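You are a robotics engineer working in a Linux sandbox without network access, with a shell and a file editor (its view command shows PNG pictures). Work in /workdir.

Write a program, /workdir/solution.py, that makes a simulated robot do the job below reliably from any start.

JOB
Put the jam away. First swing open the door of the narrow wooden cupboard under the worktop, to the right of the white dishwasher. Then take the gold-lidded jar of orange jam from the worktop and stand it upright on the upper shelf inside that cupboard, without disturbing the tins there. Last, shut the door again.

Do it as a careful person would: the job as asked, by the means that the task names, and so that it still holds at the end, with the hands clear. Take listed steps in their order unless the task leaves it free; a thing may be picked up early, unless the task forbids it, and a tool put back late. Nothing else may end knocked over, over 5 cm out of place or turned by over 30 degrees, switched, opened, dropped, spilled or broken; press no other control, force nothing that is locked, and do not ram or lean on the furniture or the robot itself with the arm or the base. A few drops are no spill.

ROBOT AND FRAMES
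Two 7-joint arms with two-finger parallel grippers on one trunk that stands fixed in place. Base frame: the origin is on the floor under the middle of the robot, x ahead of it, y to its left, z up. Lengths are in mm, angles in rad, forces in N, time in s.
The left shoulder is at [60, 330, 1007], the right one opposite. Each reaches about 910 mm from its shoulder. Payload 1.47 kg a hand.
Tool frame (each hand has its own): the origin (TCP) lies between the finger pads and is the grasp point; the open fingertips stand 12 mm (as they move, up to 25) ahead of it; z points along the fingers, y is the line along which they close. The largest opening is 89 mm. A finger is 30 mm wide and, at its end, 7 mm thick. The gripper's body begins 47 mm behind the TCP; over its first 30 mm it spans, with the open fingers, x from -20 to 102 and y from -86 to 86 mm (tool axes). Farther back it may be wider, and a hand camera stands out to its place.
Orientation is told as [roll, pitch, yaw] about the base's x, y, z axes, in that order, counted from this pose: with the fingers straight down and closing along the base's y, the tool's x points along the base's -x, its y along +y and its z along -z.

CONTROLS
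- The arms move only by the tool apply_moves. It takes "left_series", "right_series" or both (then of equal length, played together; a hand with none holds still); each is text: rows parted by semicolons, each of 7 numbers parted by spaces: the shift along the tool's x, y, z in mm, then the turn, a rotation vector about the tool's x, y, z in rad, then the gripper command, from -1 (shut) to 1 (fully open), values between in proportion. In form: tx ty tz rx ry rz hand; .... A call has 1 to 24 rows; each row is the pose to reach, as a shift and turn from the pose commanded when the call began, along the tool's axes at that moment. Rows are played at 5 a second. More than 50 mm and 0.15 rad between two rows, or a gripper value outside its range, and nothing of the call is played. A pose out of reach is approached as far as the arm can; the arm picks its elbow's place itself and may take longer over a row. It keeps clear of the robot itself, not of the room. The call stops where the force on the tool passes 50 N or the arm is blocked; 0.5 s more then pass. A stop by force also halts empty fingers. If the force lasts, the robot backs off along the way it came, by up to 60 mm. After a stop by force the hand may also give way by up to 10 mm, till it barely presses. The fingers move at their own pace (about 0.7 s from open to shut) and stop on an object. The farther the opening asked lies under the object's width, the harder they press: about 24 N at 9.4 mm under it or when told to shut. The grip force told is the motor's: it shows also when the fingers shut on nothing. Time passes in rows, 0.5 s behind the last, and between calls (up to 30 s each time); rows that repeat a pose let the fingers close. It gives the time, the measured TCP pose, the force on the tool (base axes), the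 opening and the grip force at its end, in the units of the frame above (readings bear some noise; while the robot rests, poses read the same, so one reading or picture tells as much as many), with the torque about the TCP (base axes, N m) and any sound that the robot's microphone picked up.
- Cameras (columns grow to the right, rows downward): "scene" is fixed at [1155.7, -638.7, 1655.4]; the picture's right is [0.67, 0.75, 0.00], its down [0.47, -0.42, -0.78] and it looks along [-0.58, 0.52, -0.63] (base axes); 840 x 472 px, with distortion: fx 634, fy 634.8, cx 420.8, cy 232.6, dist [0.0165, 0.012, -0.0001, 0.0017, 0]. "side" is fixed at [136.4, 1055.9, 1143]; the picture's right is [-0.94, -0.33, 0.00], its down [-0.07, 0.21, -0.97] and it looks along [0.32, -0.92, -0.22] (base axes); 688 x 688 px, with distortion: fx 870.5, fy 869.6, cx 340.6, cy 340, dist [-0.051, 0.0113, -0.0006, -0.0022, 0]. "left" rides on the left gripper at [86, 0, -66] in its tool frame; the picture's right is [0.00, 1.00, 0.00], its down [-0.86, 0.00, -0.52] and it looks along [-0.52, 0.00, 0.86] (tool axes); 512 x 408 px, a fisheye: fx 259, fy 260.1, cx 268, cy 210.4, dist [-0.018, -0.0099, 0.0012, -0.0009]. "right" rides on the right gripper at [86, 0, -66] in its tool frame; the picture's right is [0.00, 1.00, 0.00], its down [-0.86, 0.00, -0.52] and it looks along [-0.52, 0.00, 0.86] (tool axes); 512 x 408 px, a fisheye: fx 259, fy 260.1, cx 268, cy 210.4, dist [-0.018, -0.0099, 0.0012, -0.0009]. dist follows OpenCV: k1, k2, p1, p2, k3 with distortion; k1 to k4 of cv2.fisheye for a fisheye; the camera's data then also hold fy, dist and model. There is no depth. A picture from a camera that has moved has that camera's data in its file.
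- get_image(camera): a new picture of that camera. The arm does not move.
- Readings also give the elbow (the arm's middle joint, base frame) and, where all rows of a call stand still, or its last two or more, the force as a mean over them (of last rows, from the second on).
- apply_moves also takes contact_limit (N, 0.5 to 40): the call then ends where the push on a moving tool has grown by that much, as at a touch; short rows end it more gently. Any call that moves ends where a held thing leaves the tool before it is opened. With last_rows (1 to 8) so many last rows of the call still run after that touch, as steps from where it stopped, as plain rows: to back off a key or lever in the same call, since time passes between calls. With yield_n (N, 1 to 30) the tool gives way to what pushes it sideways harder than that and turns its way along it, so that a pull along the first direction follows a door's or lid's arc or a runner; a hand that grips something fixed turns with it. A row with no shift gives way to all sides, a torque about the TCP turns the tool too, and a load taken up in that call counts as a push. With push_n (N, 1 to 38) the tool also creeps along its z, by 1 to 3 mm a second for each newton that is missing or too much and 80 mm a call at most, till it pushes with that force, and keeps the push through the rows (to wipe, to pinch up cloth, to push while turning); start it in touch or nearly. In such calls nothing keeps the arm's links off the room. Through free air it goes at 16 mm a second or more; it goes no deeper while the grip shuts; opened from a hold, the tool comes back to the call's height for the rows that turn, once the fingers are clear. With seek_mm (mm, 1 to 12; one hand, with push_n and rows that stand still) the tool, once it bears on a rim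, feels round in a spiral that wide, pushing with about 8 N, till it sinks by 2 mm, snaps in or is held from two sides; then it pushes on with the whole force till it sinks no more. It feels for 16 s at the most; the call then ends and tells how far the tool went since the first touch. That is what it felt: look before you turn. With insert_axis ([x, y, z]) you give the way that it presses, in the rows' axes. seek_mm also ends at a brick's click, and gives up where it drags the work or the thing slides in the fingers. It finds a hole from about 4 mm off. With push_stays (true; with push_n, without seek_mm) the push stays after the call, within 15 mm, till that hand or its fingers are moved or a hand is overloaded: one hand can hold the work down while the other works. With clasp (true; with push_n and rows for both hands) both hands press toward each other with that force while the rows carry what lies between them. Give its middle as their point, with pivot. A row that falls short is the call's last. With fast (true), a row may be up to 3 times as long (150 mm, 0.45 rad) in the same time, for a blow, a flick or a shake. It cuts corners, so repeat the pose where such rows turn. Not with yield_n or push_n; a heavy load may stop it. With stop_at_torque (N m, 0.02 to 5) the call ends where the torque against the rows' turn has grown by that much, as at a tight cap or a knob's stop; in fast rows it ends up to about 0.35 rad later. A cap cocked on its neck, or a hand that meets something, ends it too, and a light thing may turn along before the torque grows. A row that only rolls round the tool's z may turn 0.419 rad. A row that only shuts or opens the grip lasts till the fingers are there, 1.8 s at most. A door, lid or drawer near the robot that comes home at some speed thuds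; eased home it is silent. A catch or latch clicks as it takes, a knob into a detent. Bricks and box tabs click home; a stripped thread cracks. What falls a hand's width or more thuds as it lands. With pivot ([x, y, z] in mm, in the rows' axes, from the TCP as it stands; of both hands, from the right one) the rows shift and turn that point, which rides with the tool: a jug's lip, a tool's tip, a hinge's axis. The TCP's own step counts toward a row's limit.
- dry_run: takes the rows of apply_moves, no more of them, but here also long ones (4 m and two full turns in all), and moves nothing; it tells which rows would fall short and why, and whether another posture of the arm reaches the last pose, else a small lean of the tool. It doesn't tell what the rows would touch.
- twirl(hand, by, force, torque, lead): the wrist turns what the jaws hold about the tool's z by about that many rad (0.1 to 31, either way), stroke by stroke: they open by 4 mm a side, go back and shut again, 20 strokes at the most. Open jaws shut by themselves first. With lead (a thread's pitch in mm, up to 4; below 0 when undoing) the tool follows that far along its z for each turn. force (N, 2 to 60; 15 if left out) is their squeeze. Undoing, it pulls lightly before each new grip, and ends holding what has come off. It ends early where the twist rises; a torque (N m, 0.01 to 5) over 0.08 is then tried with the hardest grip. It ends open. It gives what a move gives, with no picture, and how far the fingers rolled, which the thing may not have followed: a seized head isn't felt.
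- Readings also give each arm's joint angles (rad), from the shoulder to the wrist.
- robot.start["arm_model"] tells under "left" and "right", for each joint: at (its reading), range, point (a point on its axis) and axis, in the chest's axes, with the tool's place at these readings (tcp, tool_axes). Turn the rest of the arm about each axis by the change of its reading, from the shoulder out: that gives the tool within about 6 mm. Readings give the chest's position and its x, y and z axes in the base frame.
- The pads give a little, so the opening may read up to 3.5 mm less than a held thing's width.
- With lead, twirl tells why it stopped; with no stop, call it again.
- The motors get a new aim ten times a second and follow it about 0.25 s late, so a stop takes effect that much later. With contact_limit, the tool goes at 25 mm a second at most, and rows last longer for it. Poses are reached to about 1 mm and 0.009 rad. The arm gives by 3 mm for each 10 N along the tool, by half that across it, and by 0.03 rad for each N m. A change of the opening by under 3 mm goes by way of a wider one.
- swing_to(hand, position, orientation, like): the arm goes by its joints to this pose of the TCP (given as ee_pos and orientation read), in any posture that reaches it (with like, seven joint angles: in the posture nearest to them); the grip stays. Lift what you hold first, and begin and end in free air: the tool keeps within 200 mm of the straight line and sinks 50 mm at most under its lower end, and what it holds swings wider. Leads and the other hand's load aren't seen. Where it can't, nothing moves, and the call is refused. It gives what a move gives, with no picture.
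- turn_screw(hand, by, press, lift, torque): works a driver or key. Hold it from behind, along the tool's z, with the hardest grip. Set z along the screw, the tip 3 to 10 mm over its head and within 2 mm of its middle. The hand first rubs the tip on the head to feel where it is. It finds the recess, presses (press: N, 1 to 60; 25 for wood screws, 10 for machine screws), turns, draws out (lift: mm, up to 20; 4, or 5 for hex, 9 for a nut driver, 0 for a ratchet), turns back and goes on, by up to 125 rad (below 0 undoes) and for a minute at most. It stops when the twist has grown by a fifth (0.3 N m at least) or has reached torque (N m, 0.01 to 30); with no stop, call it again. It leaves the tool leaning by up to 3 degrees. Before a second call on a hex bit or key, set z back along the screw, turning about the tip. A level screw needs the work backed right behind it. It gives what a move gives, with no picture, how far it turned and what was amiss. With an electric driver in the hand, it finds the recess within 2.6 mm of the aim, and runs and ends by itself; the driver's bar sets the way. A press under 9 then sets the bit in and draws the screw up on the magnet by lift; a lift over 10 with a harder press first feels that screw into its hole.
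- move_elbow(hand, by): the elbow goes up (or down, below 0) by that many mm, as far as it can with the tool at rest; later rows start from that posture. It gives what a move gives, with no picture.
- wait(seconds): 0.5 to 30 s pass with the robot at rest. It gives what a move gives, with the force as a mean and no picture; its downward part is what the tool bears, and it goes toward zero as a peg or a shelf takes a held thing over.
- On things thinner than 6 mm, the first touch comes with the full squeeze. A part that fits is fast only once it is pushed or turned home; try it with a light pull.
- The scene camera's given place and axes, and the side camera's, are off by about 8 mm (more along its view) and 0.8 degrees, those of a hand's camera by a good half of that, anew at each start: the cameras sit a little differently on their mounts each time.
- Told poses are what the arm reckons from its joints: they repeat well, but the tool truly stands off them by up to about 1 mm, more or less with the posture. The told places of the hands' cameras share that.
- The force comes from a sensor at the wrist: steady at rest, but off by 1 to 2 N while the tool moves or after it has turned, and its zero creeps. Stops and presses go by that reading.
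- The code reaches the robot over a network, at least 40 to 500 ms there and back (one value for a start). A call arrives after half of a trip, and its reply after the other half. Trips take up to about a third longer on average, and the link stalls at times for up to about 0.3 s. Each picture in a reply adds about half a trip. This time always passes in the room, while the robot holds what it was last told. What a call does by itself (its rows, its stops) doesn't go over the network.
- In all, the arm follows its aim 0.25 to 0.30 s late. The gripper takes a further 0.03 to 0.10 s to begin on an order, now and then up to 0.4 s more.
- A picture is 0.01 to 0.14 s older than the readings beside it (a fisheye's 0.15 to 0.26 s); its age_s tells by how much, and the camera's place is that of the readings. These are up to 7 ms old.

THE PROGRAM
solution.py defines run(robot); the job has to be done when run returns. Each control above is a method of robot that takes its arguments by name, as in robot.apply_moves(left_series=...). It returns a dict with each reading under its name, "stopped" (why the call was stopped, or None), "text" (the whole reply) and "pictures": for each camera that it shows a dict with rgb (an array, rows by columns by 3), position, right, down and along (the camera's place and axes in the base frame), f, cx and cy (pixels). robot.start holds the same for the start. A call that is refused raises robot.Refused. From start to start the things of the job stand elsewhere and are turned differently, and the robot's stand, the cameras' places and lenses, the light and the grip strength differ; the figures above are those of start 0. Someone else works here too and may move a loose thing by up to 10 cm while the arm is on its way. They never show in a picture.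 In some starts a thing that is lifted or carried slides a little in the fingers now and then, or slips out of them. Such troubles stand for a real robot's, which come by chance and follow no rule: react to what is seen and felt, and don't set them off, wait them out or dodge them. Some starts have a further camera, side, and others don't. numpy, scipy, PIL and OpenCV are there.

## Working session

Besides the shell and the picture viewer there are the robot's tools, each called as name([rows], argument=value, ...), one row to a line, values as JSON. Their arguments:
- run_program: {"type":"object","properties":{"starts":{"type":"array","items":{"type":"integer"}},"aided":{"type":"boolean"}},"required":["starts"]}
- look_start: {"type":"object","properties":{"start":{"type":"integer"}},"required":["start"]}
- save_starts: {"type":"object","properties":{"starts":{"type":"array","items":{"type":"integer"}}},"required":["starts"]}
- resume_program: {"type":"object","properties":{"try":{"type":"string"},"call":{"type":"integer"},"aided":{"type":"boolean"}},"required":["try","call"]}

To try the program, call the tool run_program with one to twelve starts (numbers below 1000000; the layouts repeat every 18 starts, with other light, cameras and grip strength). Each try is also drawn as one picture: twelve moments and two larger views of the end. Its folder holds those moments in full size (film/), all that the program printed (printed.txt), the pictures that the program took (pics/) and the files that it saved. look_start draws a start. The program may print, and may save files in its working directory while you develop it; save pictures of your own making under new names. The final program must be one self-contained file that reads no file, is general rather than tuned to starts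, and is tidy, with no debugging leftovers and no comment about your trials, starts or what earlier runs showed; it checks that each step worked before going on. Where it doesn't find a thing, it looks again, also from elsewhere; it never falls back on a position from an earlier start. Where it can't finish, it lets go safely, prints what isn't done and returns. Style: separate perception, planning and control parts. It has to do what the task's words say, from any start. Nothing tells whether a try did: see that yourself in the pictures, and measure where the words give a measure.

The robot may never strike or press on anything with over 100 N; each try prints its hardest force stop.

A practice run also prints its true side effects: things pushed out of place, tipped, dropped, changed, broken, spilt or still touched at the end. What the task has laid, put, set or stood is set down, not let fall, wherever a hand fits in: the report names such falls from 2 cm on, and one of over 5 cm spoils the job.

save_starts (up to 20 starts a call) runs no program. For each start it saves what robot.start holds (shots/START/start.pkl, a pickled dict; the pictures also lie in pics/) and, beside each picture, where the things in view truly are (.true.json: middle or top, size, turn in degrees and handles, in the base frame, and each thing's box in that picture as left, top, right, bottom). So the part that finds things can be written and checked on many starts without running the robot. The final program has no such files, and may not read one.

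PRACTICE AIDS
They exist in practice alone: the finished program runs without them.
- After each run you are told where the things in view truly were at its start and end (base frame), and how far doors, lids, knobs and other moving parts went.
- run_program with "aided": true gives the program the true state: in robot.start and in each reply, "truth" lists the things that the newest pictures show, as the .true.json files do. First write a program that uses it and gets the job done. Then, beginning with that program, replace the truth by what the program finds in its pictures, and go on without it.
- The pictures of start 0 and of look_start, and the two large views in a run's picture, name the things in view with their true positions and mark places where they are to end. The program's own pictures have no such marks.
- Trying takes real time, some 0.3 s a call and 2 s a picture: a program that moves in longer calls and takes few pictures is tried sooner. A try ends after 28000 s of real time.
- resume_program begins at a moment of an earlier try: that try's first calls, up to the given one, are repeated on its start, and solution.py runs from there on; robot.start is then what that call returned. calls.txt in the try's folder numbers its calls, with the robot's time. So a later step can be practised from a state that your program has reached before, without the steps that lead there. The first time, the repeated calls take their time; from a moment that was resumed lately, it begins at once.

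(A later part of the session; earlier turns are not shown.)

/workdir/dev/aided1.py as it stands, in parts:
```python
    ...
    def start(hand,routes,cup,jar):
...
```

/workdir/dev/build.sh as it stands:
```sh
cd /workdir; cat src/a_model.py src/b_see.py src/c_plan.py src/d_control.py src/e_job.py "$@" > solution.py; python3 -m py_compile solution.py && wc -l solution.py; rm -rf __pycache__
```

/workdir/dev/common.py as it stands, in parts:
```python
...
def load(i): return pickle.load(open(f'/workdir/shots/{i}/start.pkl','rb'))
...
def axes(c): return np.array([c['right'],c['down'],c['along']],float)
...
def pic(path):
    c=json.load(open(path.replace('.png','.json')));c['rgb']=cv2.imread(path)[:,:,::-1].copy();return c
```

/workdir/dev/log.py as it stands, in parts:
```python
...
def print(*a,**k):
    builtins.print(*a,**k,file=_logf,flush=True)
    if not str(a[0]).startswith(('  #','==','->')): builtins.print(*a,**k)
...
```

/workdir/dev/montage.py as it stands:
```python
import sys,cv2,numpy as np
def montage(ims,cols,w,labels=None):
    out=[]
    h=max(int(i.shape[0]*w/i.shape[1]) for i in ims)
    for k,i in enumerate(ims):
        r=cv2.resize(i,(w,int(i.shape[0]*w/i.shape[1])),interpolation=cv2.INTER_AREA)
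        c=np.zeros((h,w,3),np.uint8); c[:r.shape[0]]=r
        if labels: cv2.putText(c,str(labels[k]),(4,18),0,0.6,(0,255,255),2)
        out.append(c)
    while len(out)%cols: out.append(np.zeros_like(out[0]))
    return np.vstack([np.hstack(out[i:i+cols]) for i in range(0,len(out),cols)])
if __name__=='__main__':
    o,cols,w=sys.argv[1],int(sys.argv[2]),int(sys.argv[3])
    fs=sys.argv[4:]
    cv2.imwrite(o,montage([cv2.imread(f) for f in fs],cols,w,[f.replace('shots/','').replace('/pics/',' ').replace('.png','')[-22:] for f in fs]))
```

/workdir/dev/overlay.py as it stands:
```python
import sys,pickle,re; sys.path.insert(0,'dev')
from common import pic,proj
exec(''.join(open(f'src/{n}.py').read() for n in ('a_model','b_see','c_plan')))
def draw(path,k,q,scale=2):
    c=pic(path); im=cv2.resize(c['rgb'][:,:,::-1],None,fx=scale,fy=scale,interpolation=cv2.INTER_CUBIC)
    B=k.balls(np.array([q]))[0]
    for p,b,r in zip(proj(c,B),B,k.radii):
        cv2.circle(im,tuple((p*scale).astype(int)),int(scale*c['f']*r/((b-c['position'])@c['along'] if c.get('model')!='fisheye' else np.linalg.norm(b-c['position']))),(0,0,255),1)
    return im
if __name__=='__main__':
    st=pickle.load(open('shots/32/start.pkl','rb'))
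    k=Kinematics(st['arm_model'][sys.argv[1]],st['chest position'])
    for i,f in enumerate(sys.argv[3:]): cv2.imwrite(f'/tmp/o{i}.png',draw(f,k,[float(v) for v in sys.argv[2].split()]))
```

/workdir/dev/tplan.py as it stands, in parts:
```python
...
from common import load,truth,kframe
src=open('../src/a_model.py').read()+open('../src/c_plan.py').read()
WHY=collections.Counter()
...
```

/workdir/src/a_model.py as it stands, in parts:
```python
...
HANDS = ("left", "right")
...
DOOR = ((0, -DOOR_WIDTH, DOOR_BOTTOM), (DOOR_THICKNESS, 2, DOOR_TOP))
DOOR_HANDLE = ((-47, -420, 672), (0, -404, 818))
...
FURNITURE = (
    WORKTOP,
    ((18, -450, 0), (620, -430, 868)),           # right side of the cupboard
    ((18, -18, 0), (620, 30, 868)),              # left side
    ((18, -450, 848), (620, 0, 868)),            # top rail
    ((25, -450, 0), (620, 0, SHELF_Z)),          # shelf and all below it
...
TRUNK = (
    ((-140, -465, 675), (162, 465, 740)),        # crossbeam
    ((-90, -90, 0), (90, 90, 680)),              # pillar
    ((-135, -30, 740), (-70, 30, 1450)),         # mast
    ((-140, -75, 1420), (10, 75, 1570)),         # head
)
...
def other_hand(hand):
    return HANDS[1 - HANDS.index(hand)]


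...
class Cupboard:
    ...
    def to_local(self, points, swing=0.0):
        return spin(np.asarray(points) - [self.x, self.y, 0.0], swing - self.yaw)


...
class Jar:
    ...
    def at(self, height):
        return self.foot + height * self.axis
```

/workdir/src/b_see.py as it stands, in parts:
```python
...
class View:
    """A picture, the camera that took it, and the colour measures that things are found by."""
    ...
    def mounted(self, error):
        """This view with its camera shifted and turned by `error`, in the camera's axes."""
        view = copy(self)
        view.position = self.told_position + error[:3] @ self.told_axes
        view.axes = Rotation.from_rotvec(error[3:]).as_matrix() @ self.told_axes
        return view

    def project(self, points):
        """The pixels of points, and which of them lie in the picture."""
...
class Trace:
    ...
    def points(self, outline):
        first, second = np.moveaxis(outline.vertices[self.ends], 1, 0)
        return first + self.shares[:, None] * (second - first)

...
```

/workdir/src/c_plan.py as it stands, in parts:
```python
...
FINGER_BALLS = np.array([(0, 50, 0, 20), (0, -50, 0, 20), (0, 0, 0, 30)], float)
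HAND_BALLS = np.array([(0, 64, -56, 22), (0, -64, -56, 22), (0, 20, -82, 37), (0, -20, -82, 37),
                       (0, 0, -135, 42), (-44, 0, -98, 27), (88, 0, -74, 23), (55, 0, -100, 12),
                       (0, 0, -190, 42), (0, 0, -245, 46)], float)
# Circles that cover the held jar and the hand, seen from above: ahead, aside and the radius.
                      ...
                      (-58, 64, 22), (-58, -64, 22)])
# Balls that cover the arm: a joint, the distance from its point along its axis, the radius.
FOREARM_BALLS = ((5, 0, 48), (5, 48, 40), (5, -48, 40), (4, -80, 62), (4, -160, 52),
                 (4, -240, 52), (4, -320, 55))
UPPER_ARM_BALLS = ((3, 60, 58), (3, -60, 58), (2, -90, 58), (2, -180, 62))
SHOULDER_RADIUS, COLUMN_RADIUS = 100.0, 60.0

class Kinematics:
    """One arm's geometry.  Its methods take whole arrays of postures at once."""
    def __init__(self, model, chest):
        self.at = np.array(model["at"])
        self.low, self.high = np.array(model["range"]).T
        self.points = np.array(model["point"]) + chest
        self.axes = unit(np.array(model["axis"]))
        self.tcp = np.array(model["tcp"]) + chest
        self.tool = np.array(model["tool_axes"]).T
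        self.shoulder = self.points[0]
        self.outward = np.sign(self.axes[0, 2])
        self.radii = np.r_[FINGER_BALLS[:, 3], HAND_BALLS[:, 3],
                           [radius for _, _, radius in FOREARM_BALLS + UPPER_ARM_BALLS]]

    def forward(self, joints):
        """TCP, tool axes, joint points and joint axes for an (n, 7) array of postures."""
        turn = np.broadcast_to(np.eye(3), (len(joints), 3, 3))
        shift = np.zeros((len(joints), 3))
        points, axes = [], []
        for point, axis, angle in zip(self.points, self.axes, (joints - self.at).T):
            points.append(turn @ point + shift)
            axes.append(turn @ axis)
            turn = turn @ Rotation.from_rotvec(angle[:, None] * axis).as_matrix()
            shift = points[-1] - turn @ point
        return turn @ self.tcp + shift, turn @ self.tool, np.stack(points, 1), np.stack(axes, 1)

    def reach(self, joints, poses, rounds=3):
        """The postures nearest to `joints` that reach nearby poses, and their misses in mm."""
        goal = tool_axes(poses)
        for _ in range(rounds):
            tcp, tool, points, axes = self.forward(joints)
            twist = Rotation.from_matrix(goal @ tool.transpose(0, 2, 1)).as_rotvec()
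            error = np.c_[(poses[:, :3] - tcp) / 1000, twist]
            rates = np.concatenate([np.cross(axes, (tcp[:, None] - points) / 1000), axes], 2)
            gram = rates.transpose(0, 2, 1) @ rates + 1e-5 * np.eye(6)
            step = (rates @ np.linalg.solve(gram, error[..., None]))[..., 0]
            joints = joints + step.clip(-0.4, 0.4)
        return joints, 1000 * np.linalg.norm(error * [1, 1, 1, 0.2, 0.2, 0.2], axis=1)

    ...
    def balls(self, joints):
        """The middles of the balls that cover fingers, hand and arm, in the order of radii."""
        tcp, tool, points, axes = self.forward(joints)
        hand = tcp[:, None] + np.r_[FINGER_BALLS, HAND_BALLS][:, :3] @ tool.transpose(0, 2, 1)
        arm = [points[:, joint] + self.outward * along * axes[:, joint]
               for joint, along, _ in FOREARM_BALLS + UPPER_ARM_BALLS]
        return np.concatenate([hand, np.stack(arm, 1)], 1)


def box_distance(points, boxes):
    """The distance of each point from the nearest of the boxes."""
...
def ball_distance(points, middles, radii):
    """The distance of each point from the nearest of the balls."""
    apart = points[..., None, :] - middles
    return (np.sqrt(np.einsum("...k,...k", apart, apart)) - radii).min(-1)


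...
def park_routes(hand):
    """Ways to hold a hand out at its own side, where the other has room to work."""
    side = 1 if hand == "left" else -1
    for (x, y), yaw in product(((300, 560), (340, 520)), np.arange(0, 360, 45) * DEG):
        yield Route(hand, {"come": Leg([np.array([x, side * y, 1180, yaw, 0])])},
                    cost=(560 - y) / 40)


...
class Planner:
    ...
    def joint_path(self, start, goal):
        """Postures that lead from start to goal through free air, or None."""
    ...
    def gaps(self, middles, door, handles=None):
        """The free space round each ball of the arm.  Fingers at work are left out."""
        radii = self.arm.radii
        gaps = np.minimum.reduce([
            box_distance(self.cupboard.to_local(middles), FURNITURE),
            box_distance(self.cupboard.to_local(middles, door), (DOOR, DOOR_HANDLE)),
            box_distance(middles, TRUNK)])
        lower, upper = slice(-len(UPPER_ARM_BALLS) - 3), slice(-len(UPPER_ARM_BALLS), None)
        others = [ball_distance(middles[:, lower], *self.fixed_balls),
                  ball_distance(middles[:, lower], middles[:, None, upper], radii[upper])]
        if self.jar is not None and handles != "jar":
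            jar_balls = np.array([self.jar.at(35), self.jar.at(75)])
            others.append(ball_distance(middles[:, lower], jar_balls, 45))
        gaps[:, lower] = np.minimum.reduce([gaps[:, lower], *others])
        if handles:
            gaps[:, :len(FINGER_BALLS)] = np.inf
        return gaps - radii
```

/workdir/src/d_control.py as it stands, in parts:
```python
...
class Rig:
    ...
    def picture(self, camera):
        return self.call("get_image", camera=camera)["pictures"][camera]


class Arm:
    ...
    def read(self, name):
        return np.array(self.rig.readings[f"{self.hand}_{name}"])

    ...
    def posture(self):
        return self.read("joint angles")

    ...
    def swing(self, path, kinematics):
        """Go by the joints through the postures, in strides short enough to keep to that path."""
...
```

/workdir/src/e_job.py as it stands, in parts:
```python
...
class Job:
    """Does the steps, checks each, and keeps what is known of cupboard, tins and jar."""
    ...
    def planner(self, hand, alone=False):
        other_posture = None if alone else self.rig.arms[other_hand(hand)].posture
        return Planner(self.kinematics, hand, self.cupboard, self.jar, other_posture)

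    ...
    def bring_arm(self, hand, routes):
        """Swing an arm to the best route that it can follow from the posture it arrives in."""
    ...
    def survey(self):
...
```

View /tmp/o0.png

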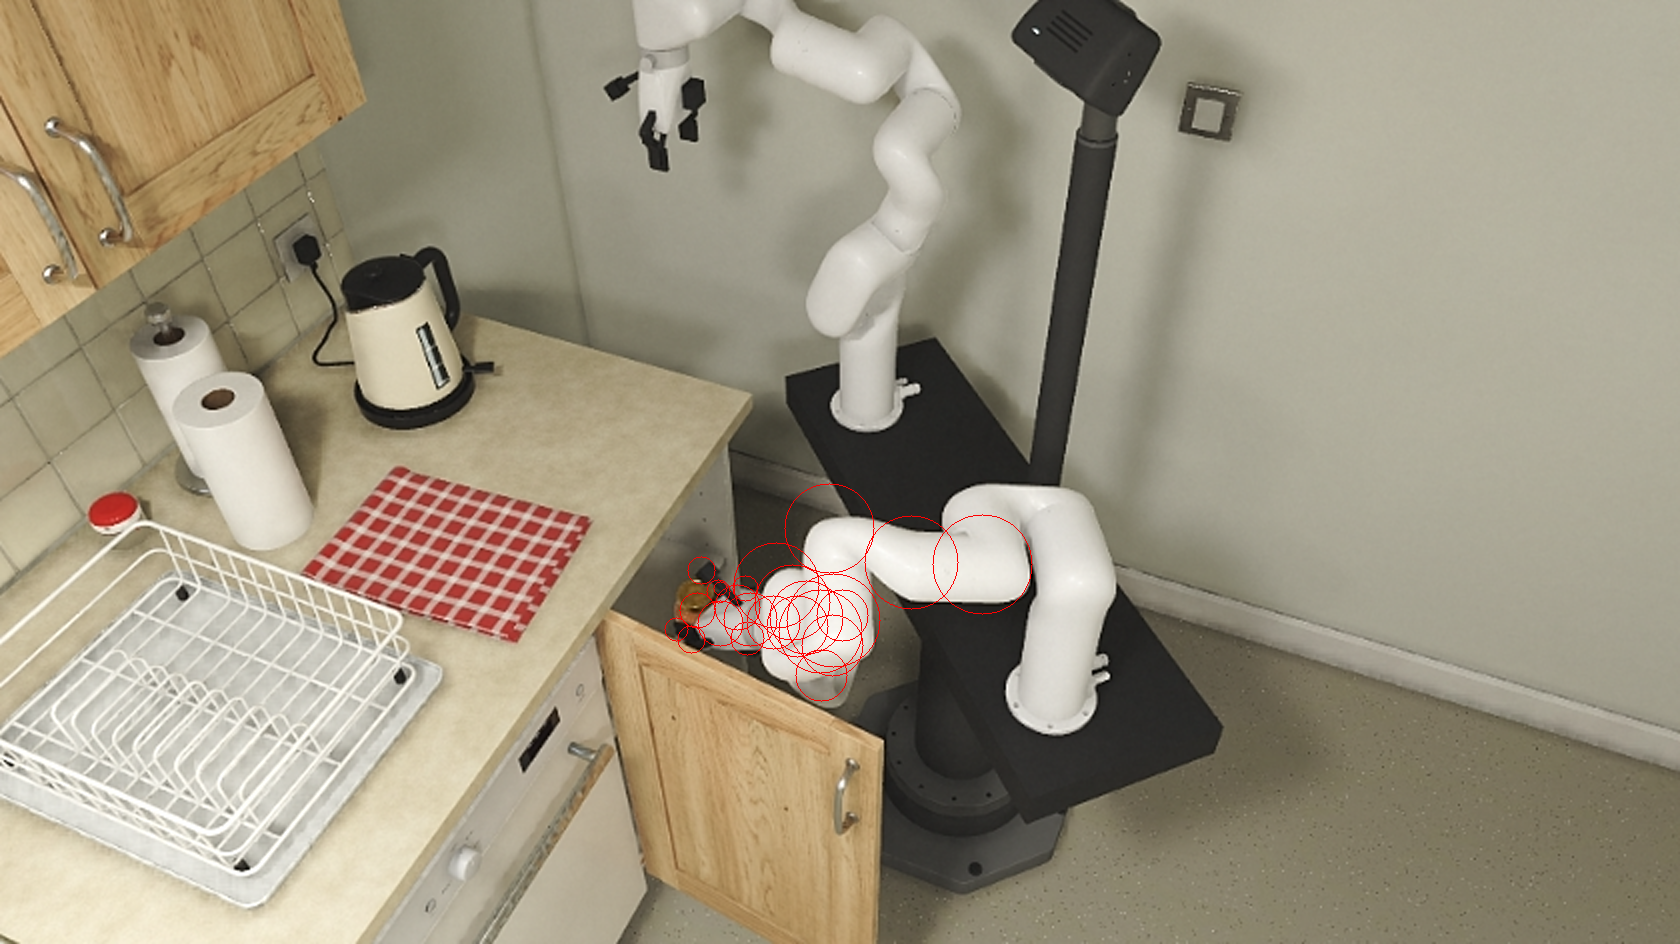

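```bash
cd /workdir && python3 dev/montage.py /tmp/m.png 2 900 /tmp/o1.png /tmp/o2.png
```

```text
(no output)
```

View /tmp/m.png

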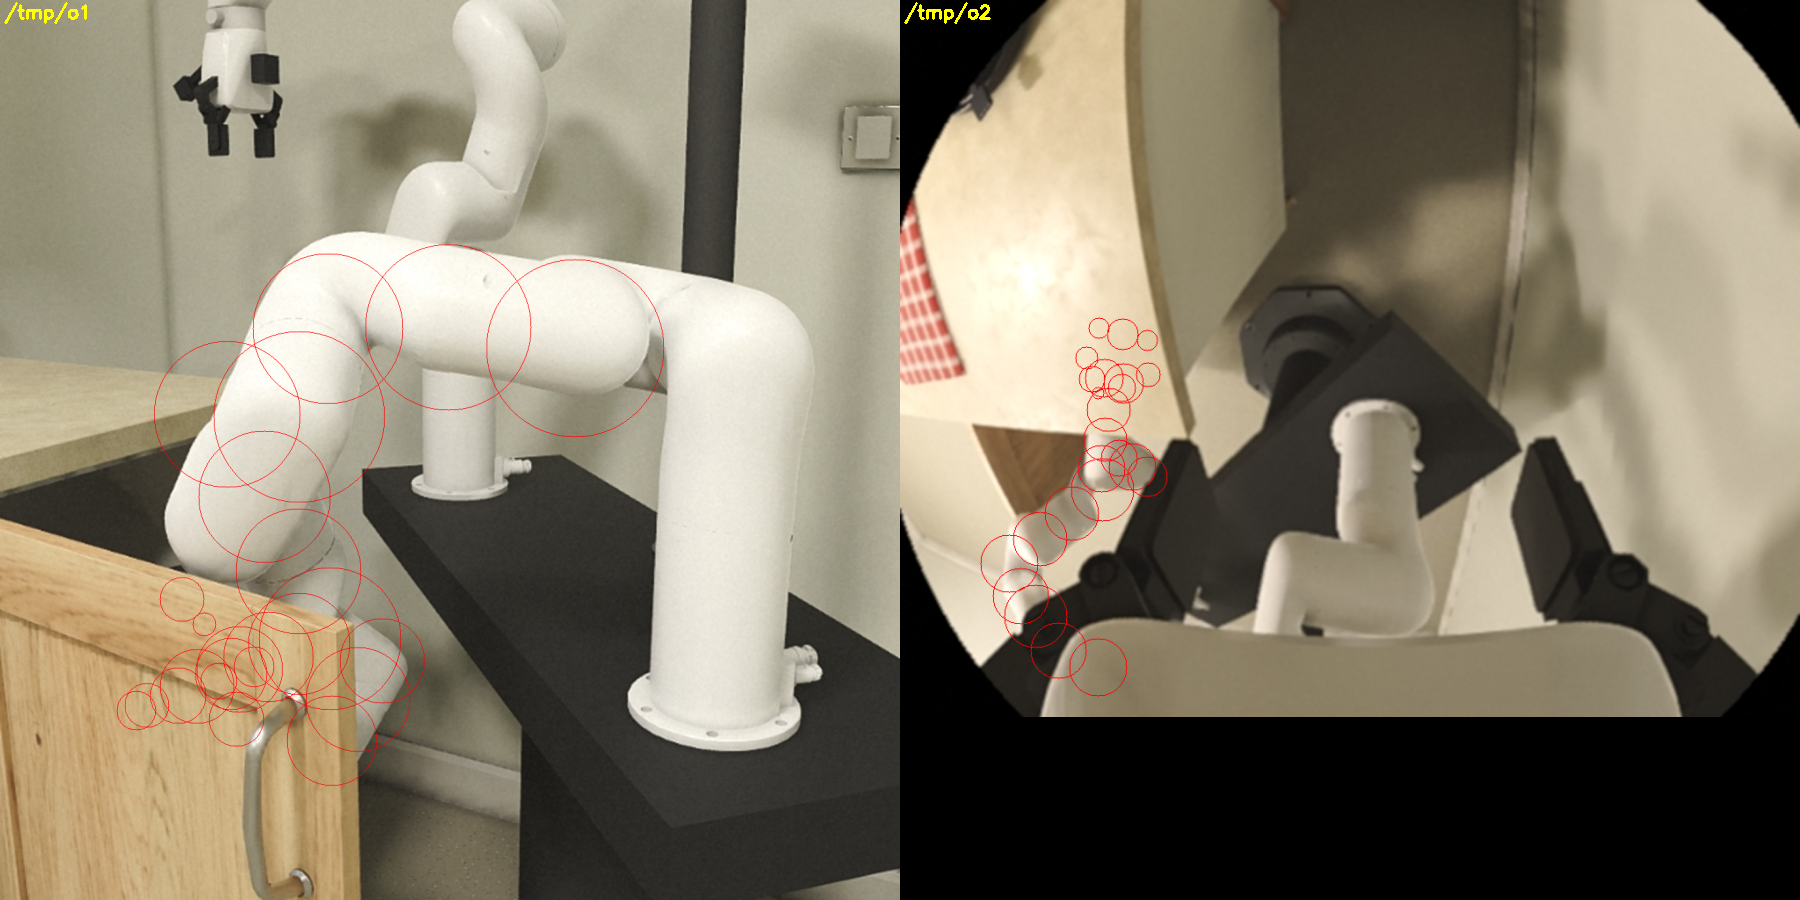

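```bash
cd /workdir && cat > dev/x2.py <<'E'

def run(robot):
    import json
    job=Job(robot); job.survey()
    rng=np.random.default_rng(1); rec=[]
    for hand,n in (('left',36),('right',10)):
        job.bring_arm(other_hand(hand),park_routes(other_hand(hand)))
        arm=job.rig.arms[hand]; k=job.kinematics[hand]; done=0
        while done<n:
            P=job.planner(hand)
            q=rng.uniform(np.maximum(k.low+0.15,-3),np.minimum(k.high-0.15,3),(3000,7))
            B=k.balls(q); ok=(P.gaps(B,0.0)>55).all(1)&(B[:,:,2].min(1)>1050)&(B[:,:,2].max(1)<1400)&(B[:,:,0].min(1)>0)&(np.abs(B[:,:,1]).max(1)<560)
            q=q[ok]
            if not len(q): continue
            path=P.joint_path(arm.posture,q[0])
            if not path: continue
            try: arm.swing(path,k)
            except Trouble as e: print('  #',e); continue
            job.rig.picture('scene'); job.rig.picture('side')
            rec.append({'hand':hand,**{h:job.rig.arms[h].posture.tolist() for h in HANDS}}); done+=1
            json.dump(rec,open('rec.json','w'))
E
sh dev/build.sh dev/log.py dev/x2.py; python3 - <<'E'
import pickle,numpy as np
np.set_printoptions(precision=2,suppress=True)
exec(''.join(open(f'src/{n}.py').read() for n in ('a_model','b_see','c_plan')))
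st=pickle.load(open('shots/32/start.pkl','rb'))
for h in HANDS:
    k=Kinematics(st['arm_model'][h],st['chest position'])
    t,_,p,a=k.forward(np.zeros((1,7))); print(h,t,np.c_[p[0],a[0],k.low,k.high],sep='\n')
E
```

```text
1356 solution.py
left
[[ -41.28  329.97 1889.22]]
[[  59.8   330.   1007.      0.      0.     -1.     -3.05    3.05]
 [  59.8   330.   1007.     -0.      1.      0.     -2.02    2.06]
 [  59.85  329.99 1300.01    0.      0.     -1.     -3.05    3.05]
 [ 112.3   329.96 1299.95   -0.      1.      0.     -0.05    3.16]
 [  34.77  330.03 1642.44    0.      0.     -1.     -3.05    3.05]
 [  34.77  330.03 1642.44   -0.      1.      0.     -1.66    3.11]
 [ -41.24  329.98 1739.42   -0.      0.     -1.     -3.05    3.05]]
right
[[ -41.27 -329.95 1889.28]]
[[  59.8  -330.   1007.      0.      0.      1.     -3.05    3.05]
 [  59.8  -330.   1007.     -0.      1.      0.     -2.02    2.06]
 [  59.82 -330.04 1299.97    0.     -0.      1.     -3.05    3.05]
 [ 112.37 -330.03 1299.99    0.      1.      0.     -0.05    3.16]
 [  34.84 -330.03 1642.44    0.     -0.      1.     -3.05    3.05]
 [  34.84 -330.03 1642.44    0.      1.      0.     -1.66    3.11]
 [ -41.21 -330.   1739.48    0.     -0.      1.     -3.05    3.05]]
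```

run_program(starts=[32], aided=true)

```text
start 32: the program ran to its end; ended at 599 s after 386 calls; force stops 0; side effects: none; picture: runs/012_start32/film.png
truly, at the start (base frame, mm): end cupboard door middle [477.0, -122.0, 509.0], turned to 0.0 degrees (shut 0.0, open 108.0); apricot jam jar middle [457.0, -322.0, 951.0], turned -137.0 degrees; lid middle [457.0, -322.0, 999.0], turned -137.0 degrees; kettle switch middle [669.0, -439.0, 938.0], turned to 0.0 degrees (shut 0.0, open 14.0); kettle lid middle [774.0, -471.0, 1115.0], turned to -0.0 degrees (shut 0.0, open 82.0); kettle middle [754.0, -490.0, 1014.0], turned -135.0 degrees
truly, at the end (base frame, mm): end cupboard door middle [477.0, -122.0, 509.0], turned to 0.0 degrees (shut 0.0, open 108.0); apricot jam jar middle [457.0, -322.0, 951.0], turned -137.0 degrees
truly, parts that move: end cupboard door turns from 0 (shut) to 108 (open) degrees: 0 at the start, 0 to 0 on the way, 0 at the end; kettle switch turns from 0 (shut) to 14 (open) degrees: 0 at the start, 0 to 0 on the way, 0 at the end; kettle lid turns from 0 (shut) to 82 (open) degrees: -0 at the start, -0 to -0 on the way, -0 at the end; dishwasher program dial turns from 0 (shut) to 240 (open) degrees: 0 at the start, 0 to 0 on the way, 0 at the end; dishwasher power button slides from 0 (shut) to 2 (open) mm: -0 at the start, -0 to -0 on the way, -0 at the end; right crockery cupboard door turns from 0 (shut) to 108 (open) degrees: 0 at the start, 0 to 0 on the way, 0 at the end
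```

```bash
cd /workdir && cat > dev/carve.py <<'E'
import sys,pickle,json,glob; sys.path.insert(0,'dev')
from common import pic
exec(''.join(open(f'src/{n}.py').read() for n in ('a_model','b_see','c_plan')))
from scipy.optimize import minimize
from scipy.ndimage import binary_fill_holes,distance_transform_edt
st=pickle.load(open('shots/32/start.pkl','rb'))
K={h:Kinematics(st['arm_model'][h],st['chest position']) for h in HANDS}
R='runs/012_start32'; rec=json.load(open(R+'/rec.json'))
def frames(k,q):
    def T(q):
        turn=np.eye(3);shift=np.zeros(3);out=[]
        for p,a,ang in zip(k.points,k.axes,q-k.at):
            P=turn@p+shift; turn=turn@Rotation.from_rotvec(ang*a).as_matrix(); shift=P-turn@p; out.append((turn,P))
        return out
    return [(t@t0.T,p) for (t,p),(t0,_) in zip(T(np.array(q)),T(np.zeros(7)))]
data={}
for cam in('scene','side'):
    fs=sorted(glob.glob(f'{R}/pics/*_{cam}.png'))[1:]
    ps=[pic(f) for f in fs]; ims=np.array([cv2.GaussianBlur(p['rgb'].astype(np.float32),(0,0),1) for p in ps])
    bg=np.median(ims,0)
    ims=np.array([i*np.median(bg.mean(-1)/(i.mean(-1)+1e-3)) for i in ims]); bg=np.quantile(ims,0.4,axis=0)
    d=(ims-bg)
    M=[cv2.morphologyEx(((x.max(-1)>9)|(x.min(-1)<-14)).astype(np.uint8),cv2.MORPH_CLOSE,np.ones((5,5))) for x in d]
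    data[cam]=(View(cam,ps[0]),M,ps)
    cv2.imwrite(f'/tmp/mask_{cam}.png',np.hstack([np.vstack([ps[i]['rgb'][...,::-1],np.dstack([M[i]*255]*3)]) for i in (3,11,20)]))
for cam,(v,M,ps) in list(data.items()):
    D=[distance_transform_edt(m) for m in M]
    P=[]
    for r in rec:
        t,tool,p,a=K[r['hand']].forward(np.array([r[r['hand']]])); o=K[r['hand']].outward
        P.append(np.array([t[0]-170*tool[0,:,2],t[0]-200*tool[0,:,2],p[0,4]-o*140*a[0,4],p[0,2]-o*100*a[0,2]]))
    def cost(e):
        w=v.mounted(np.r_[e[:3]*8,e[3:]*0.01]); s=0
        for d,p in zip(D,P):
            px,ok=w.project(p); z=(p-w.position)@w.axes[2]
            val=(map_coordinates(d,px[:,::-1].T,order=1,mode='nearest')*z/w.focal[0]).clip(0,50)
            s-=val[v.project(p)[1]].sum()
        return s+10*(e**2).sum()
    r=minimize(cost,np.zeros(6),method='Powell'); print(cam,r.x.round(2),cost(np.zeros(6)),r.fun)
    data[cam]=(v.mounted(np.r_[r.x[:3]*8,r.x[3:]*0.01]),M,ps)
pickle.dump({c:(v.position,v.axes) for c,(v,_,_) in data.items()},open('/tmp/cams.pkl','wb'))
S=5
g=np.mgrid[-170:171:S,-170:171:S,-230:251:S]; G=np.moveaxis(g,0,-1).astype(float)
out={}
for hand in HANDS:
  for link in range(1,7):
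    hit=np.zeros(G.shape[:3]);n=np.zeros(G.shape[:3])
    for cam,(v,M,_) in data.items():
        for r,m in zip(rec,M):
            if r['hand']!=hand: continue
            t,p=frames(K[hand],r[hand])[link]
            px,ok=v.project(G@t.T+p); px=px.round().astype(int)*ok[...,None]
            hit+=ok*m[px[...,1],px[...,0]];n+=ok
    out[hand,link]=hit/(n+0.5)
pickle.dump(out,open('/tmp/carve.pkl','wb'))
rows=[]
for hand in HANDS:
  for ax in (0,1):
    row=[]
    for link in range(1,7):
        a=cv2.resize(((out[hand,link].max(ax).T[::-1]-0.5).clip(0)*510).astype(np.uint8),None,fx=4,fy=4,interpolation=cv2.INTER_NEAREST)
        a=cv2.applyColorMap(a,cv2.COLORMAP_JET)
        for u in range(-150,151,50): a[:,(u+170)*4//S+2]=255 if u==0 else 90
        for u in range(-200,251,50): a[(250-u)*4//S+2]=255 if u==0 else 90
        cv2.putText(a,f'{hand[0]} link{link} {"yx"[ax]}z',(4,14),0,0.5,(255,255,255)); row.append(a)
    rows.append(np.hstack(row))
cv2.imwrite('/tmp/m.png',np.vstack(rows[:3]))
E
time OMP_NUM_THREADS=1 python3 dev/carve.py
```

```text
scene [-0.67  0.8  -2.13 -0.56  0.23 -0.48] -6618.618414699366 -6950.220242728722
side [-0.2   0.95  0.29  2.02 -0.38  0.14] -2680.306942955717 -3121.5286813438124
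real	0m53.189s
user	0m51.389s
sys	0m1.680s
```

View /tmp/m.png

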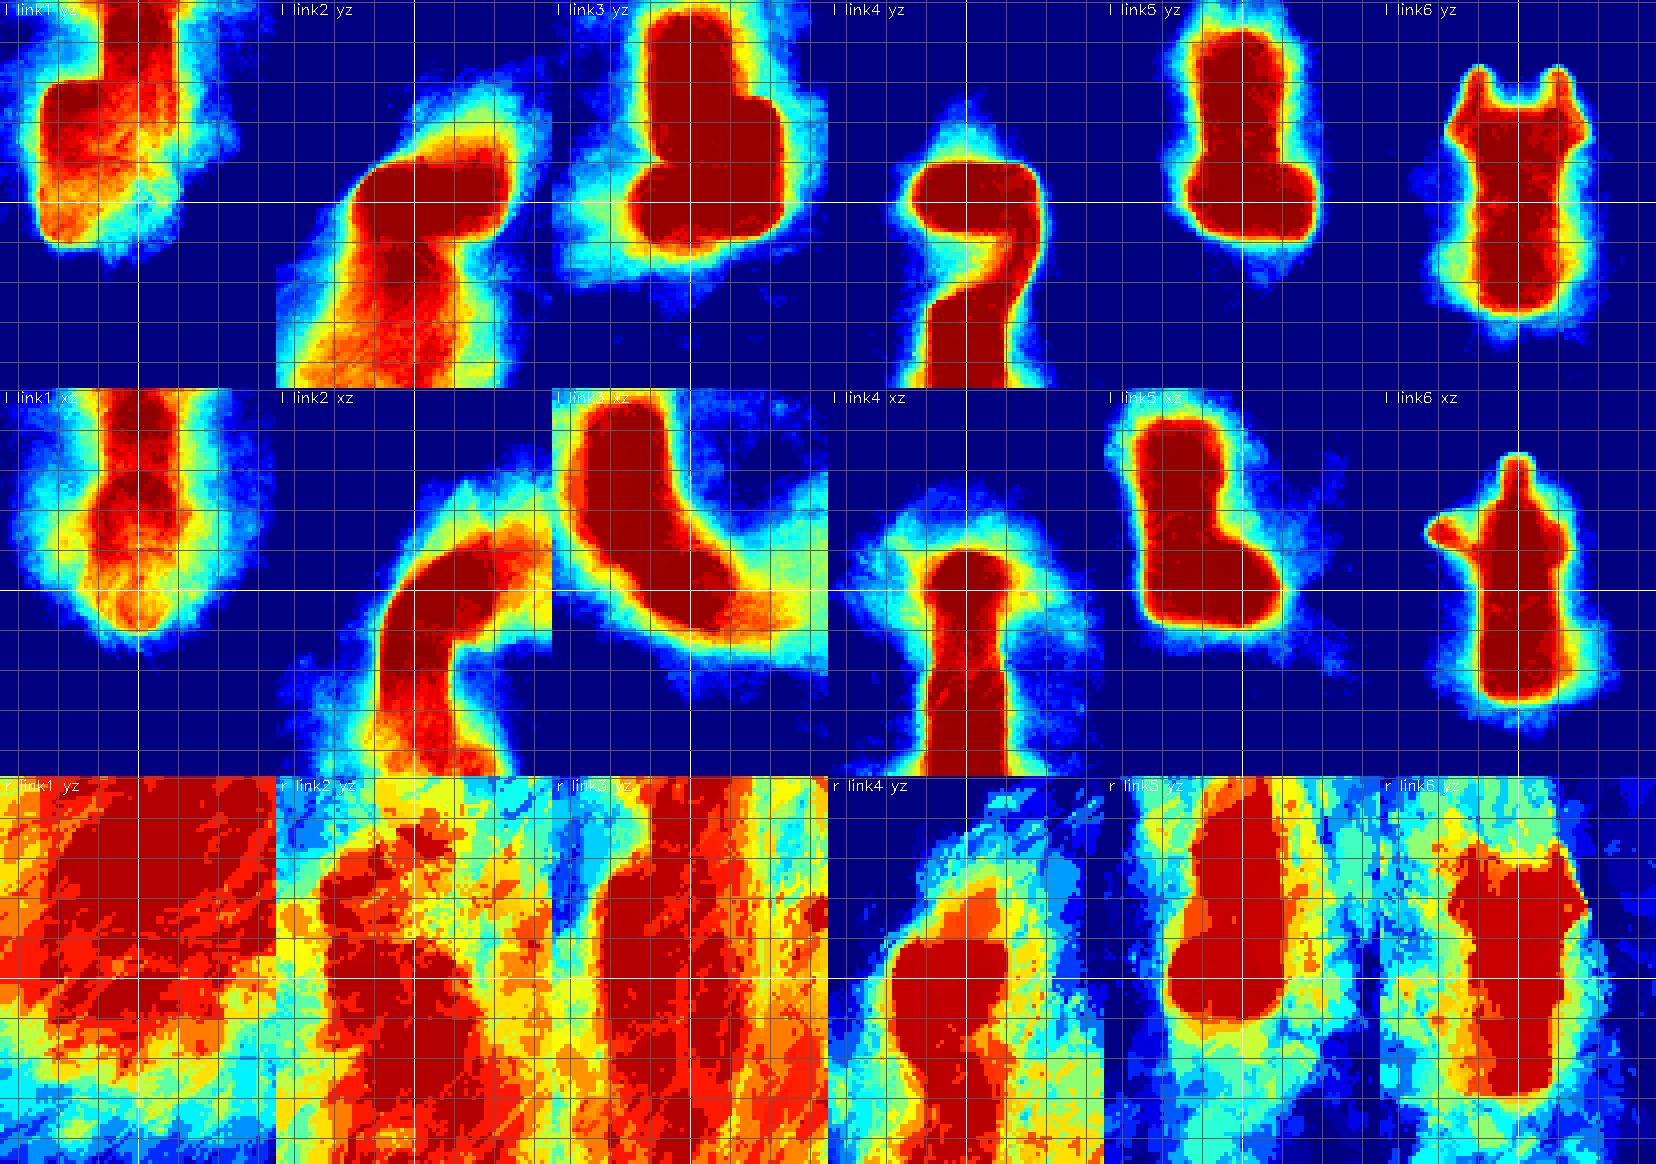

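```bash
cd /workdir && python3 - <<'E'
p='src/c_plan.py'; s=open(p).read()
def rep(a,b):
    global s
    assert s.count(a)==1,a
    s=s.replace(a,b)
rep(s[s.index('# Balls that cover the arm: a joint'):s.index('SHOULDER_RADIUS, COLUMN_RADIUS =')],
'''# Balls that cover the left arm when it points straight up (the right arm is its mirror image):
# the joint that carries the ball, its x, y, z from that joint's point, and the radius.
ARM_BALLS = np.array([(4, 0, -22, 0, 50), (4, 0, 50, 0, 50), (4, 0, 50, -65, 46),
                      (3, -78, 0, 230, 58), (3, -78, 0, 160, 56), (3, -78, 10, 95, 56),
                      (3, -80, 72, 85, 56), (3, -40, 70, 45, 55), (2, 52, 68, 0, 55),
                      (2, 52, -25, 0, 55), (2, 15, -15, -55, 58), (1, 0, 0, 170, 55),
                      (1, 0, -78, 105, 56), (1, 0, -78, 30, 58)])
''')
rep("(0, 0, -245, 46)","(0, 0, -245, 48)")
rep('''        self.outward = np.sign(self.axes[0, 2])
        self.radii = np.r_[FINGER_BALLS[:, 3], HAND_BALLS[:, 3],
                           [radius for _, _, radius in FOREARM_BALLS + UPPER_ARM_BALLS]]
''','''        self.radii = np.r_[FINGER_BALLS[:, 3], HAND_BALLS[:, 3], ARM_BALLS[:, 4]]
        self.carriers = np.r_[[6] * (len(self.radii) - len(ARM_BALLS)), ARM_BALLS[:, 0]]
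        upright = self.forward(np.zeros((1, 7)))[3][0, ARM_BALLS[:, 0]]
        mirror = [1, np.sign(self.shoulder[1]), 1]
        self.offsets = np.einsum("bji,bj->bi", upright, ARM_BALLS[:, 1:4] * mirror)
''')
rep('''TCP, tool axes, joint points and joint axes for''','''TCP, tool axes, joint points and the links' turns for''')
rep('''        points, axes = [], []
''','''        points, turns = [], []
''')
rep('''            axes.append(turn @ axis)
''','')
rep('''            shift = points[-1] - turn @ point
''','''            shift = points[-1] - turn @ point
            turns.append(turn)
''')
rep("np.stack(points, 1), np.stack(axes, 1)","np.stack(points, 1), np.stack(turns, 1)")
rep('''            tcp, tool, points, axes = self.forward(joints)
            twist''','''            tcp, tool, points, turns = self.forward(joints)
            axes = (turns @ self.axes[..., None])[..., 0]
            twist''')
rep('''        tcp, tool, points, axes = self.forward(joints)
        hand''','''        tcp, tool, points, turns = self.forward(joints)
        hand''')
rep('''        arm = [points[:, joint] + self.outward * along * axes[:, joint]
               for joint, along, _ in FOREARM_BALLS + UPPER_ARM_BALLS]
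        return np.concatenate([hand, np.stack(arm, 1)], 1)
''','''        links = ARM_BALLS[:, 0]
        arm = points[:, links] + (turns[:, links] @ self.offsets[..., None])[..., 0]
        return np.concatenate([hand, arm], 1)
''')
rep(s[s.index('        radii = self.arm.radii\n'):s.index('        if handles:\n')],
'''        radii, carriers = self.arm.radii, self.arm.carriers
        gaps = np.minimum.reduce([
            box_distance(self.cupboard.to_local(middles), FURNITURE),
            box_distance(self.cupboard.to_local(middles, door), (DOOR, DOOR_HANDLE)),
            box_distance(middles, TRUNK),
            np.where(carriers > 1, ball_distance(middles, *self.fixed_balls), np.inf)])
        wrist, upper_arm = carriers > 3, carriers < 3
        to_own_arm = ball_distance(middles[:, wrist], middles[:, None, upper_arm], radii[upper_arm])
        gaps[:, wrist] = np.minimum(gaps[:, wrist], to_own_arm)
        if self.jar is not None and handles != "jar":
            gaps = np.minimum(gaps, ball_distance(middles, self.jar.at(np.c_[[35, 75]]), 45))
''')
open(p,'w').write(s)
E
cat dev/tplan.py; q=$(grep apply runs/011_start32/log.txt | tail -1 | sed 's/.* q \[\([^]]*\)\].*/\1/'); python3 dev/overlay.py left "$q" $(ls runs/011_start32/pics/*.png | tail -3); sed -i '/^_,_,pts/d' dev/t11.py; OMP_NUM_THREADS=1 python3 dev/t11.py | tail -4
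```

```text
import sys,time,types,collections,os
from common import load,truth,kframe
src=open('../src/a_model.py').read()+open('../src/c_plan.py').read()
WHY=collections.Counter()
src=src.replace("                    alive = alive[(miss < 2)","                    why(routes[0].hand,name,index,miss,slack[alive]<=0.08,np.minimum(moved - arm.low, arm.high - moved),gaps[alive]-4)\n                    alive = alive[(miss < 2)")
src=src.replace("        return costs\n","        k=(costs+[r.cost for r in routes]).argmin();TIGHT[routes[0].hand]=' '.join(f'{NAMES[j]}={gaps[k,j]:.0f}' for j in range(len(NAMES)) if gaps[k,j]<25)+f' sl={slack[k]:.2f} tr={travel[k]:.0f}'\n        return costs\n")
TIGHT={}
NAMES='f f f link link body body neck box cam stalk j7 j7b w w w fa1 fa2 fa3 fa4 el el ua ua'.split()
def why(h,name,index,miss,lim,sl,g):
    if not os.environ.get('V'): return
    for k in range(len(miss)):
        r='miss' if miss[k]>=2 else f'q{sl[k].argmin()+1}' if lim[k] else NAMES[g[k].argmin()] if g[k].min()<=0 else None
        if r: WHY[f'{h[0]}:{name}{index if name!="swing" else ""}:{r}']+=1
exec(src)
np.set_printoptions(precision=1,suppress=True,linewidth=200)
def job(s,cup,jar):
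    arms={h:Kinematics(s['arm_model'][h],np.array(s['chest position'])) for h in HANDS};out=[]
    st={h:np.array(s[h+'_joint angles']) for h in HANDS}
    def do(name,routes,cup,jar,info=lambda r:''):
        if name not in os.environ.get('D','HELJeh'): return
        routes=list(routes)
        for h in HANDS:
            t=time.time();WHY.clear();pl=Planner(arms,h,cup,jar);r=pl.rank([x for x in routes if x.hand==h],st[h])
            if name in os.environ.get('V',''): out.append('      '+' '.join(f'{k}={v}' for k,v in WHY.most_common(12)))
            if r: out.append(f'  {name} {h[0]} n={len(r)} c={r[0].cost:.1f} {info(r[0])} q={r[0].posture} {TIGHT[h]} path={pl.joint_path(st[h],r[0].posture) is not None} {time.time()-t:.1f}s')
    do('H',handle_routes(cup,AJAR),cup,jar,lambda r:np.round([wrap(r['take'][0][3]-cup.yaw)/DEG,wrap(r['swing'][-1][3]-cup.yaw+AJAR)/DEG,r['take'][0][4]/DEG]));cup=replace(cup,door=AJAR)
    do('A',edge_routes(cup,61*DEG),cup,jar);c2=replace(cup,door=61*DEG);do('B',edge_routes(c2,WIDE_OPEN),c2,jar)
    do('E',edge_routes(cup,WIDE_OPEN),cup,jar);cup=replace(cup,door=WIDE_OPEN)
    do('L',look_routes(cup.to_base([[-110,-300,690],[-110,-200,690]]),cup.to_base([120,-230,SHELF_Z])),cup,jar)
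    tin=np.array(list(product(range(-40,41,5),range(-40,41,5),[0])));spots=shelf_spots(spin(tin,13*DEG)+[*eval(os.environ.get('T','94,-202')),SHELF_Z])
    do('J',jar_routes(cup,jar,spots,{h:a.shoulder for h,a in arms.items()}),cup,jar,lambda r:np.round([wrap(r[k][0][3]-np.pi-cup.yaw)/DEG for k in('take','carry','stand')]+[90-r['stand'][0][4]/DEG,*cup.to_local(r['stand'][0][:3])[:2],len(spots)]))
    do('e',edge_routes(cup,AJAR),cup,None);cup=replace(cup,door=AJAR)
    do('h',handle_routes(cup,0),cup,None)
    return '\n'.join(out)
if __name__=='__main__':
  for i in map(int,sys.argv[1:]):
    s=load(i);j=truth(i)['apricot jam jar']['centre']
    print(i,job(s,Cupboard(*kframe(i)),Jar(np.array([j[0],j[1],900.]),UP)),flush=True)
[ 0.2  1.2  0.4  2.2 -0.3 -1.1 -0.6] [193. 145. 131. 182. 119.  92. 102.  74.  64.  18.  62. 112. 169. 183. 186. 241. 269.] [  49.9 -304.1  932.5]
[ 0.2  1.3  0.4  2.1 -0.3 -1.1 -0.6] [192. 144. 130. 181. 118.  92. 101.  71.  50.  -3.  38.  86. 148. 166. 175. 236. 268.] [  51.1 -296.3  907.9]
[ 0.3  1.4  0.4  2.  -0.4 -1.  -0.6] [192. 144. 129. 180. 117.  91. 101.  71.  40. -17.  16.  62. 128. 150. 164. 233. 268.] [  53.1 -290.1  883.2]
[12. 42. 48. 50. 50. 46. 58. 56. 56. 56. 55. 55. 55. 58. 55. 56. 58.]
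```

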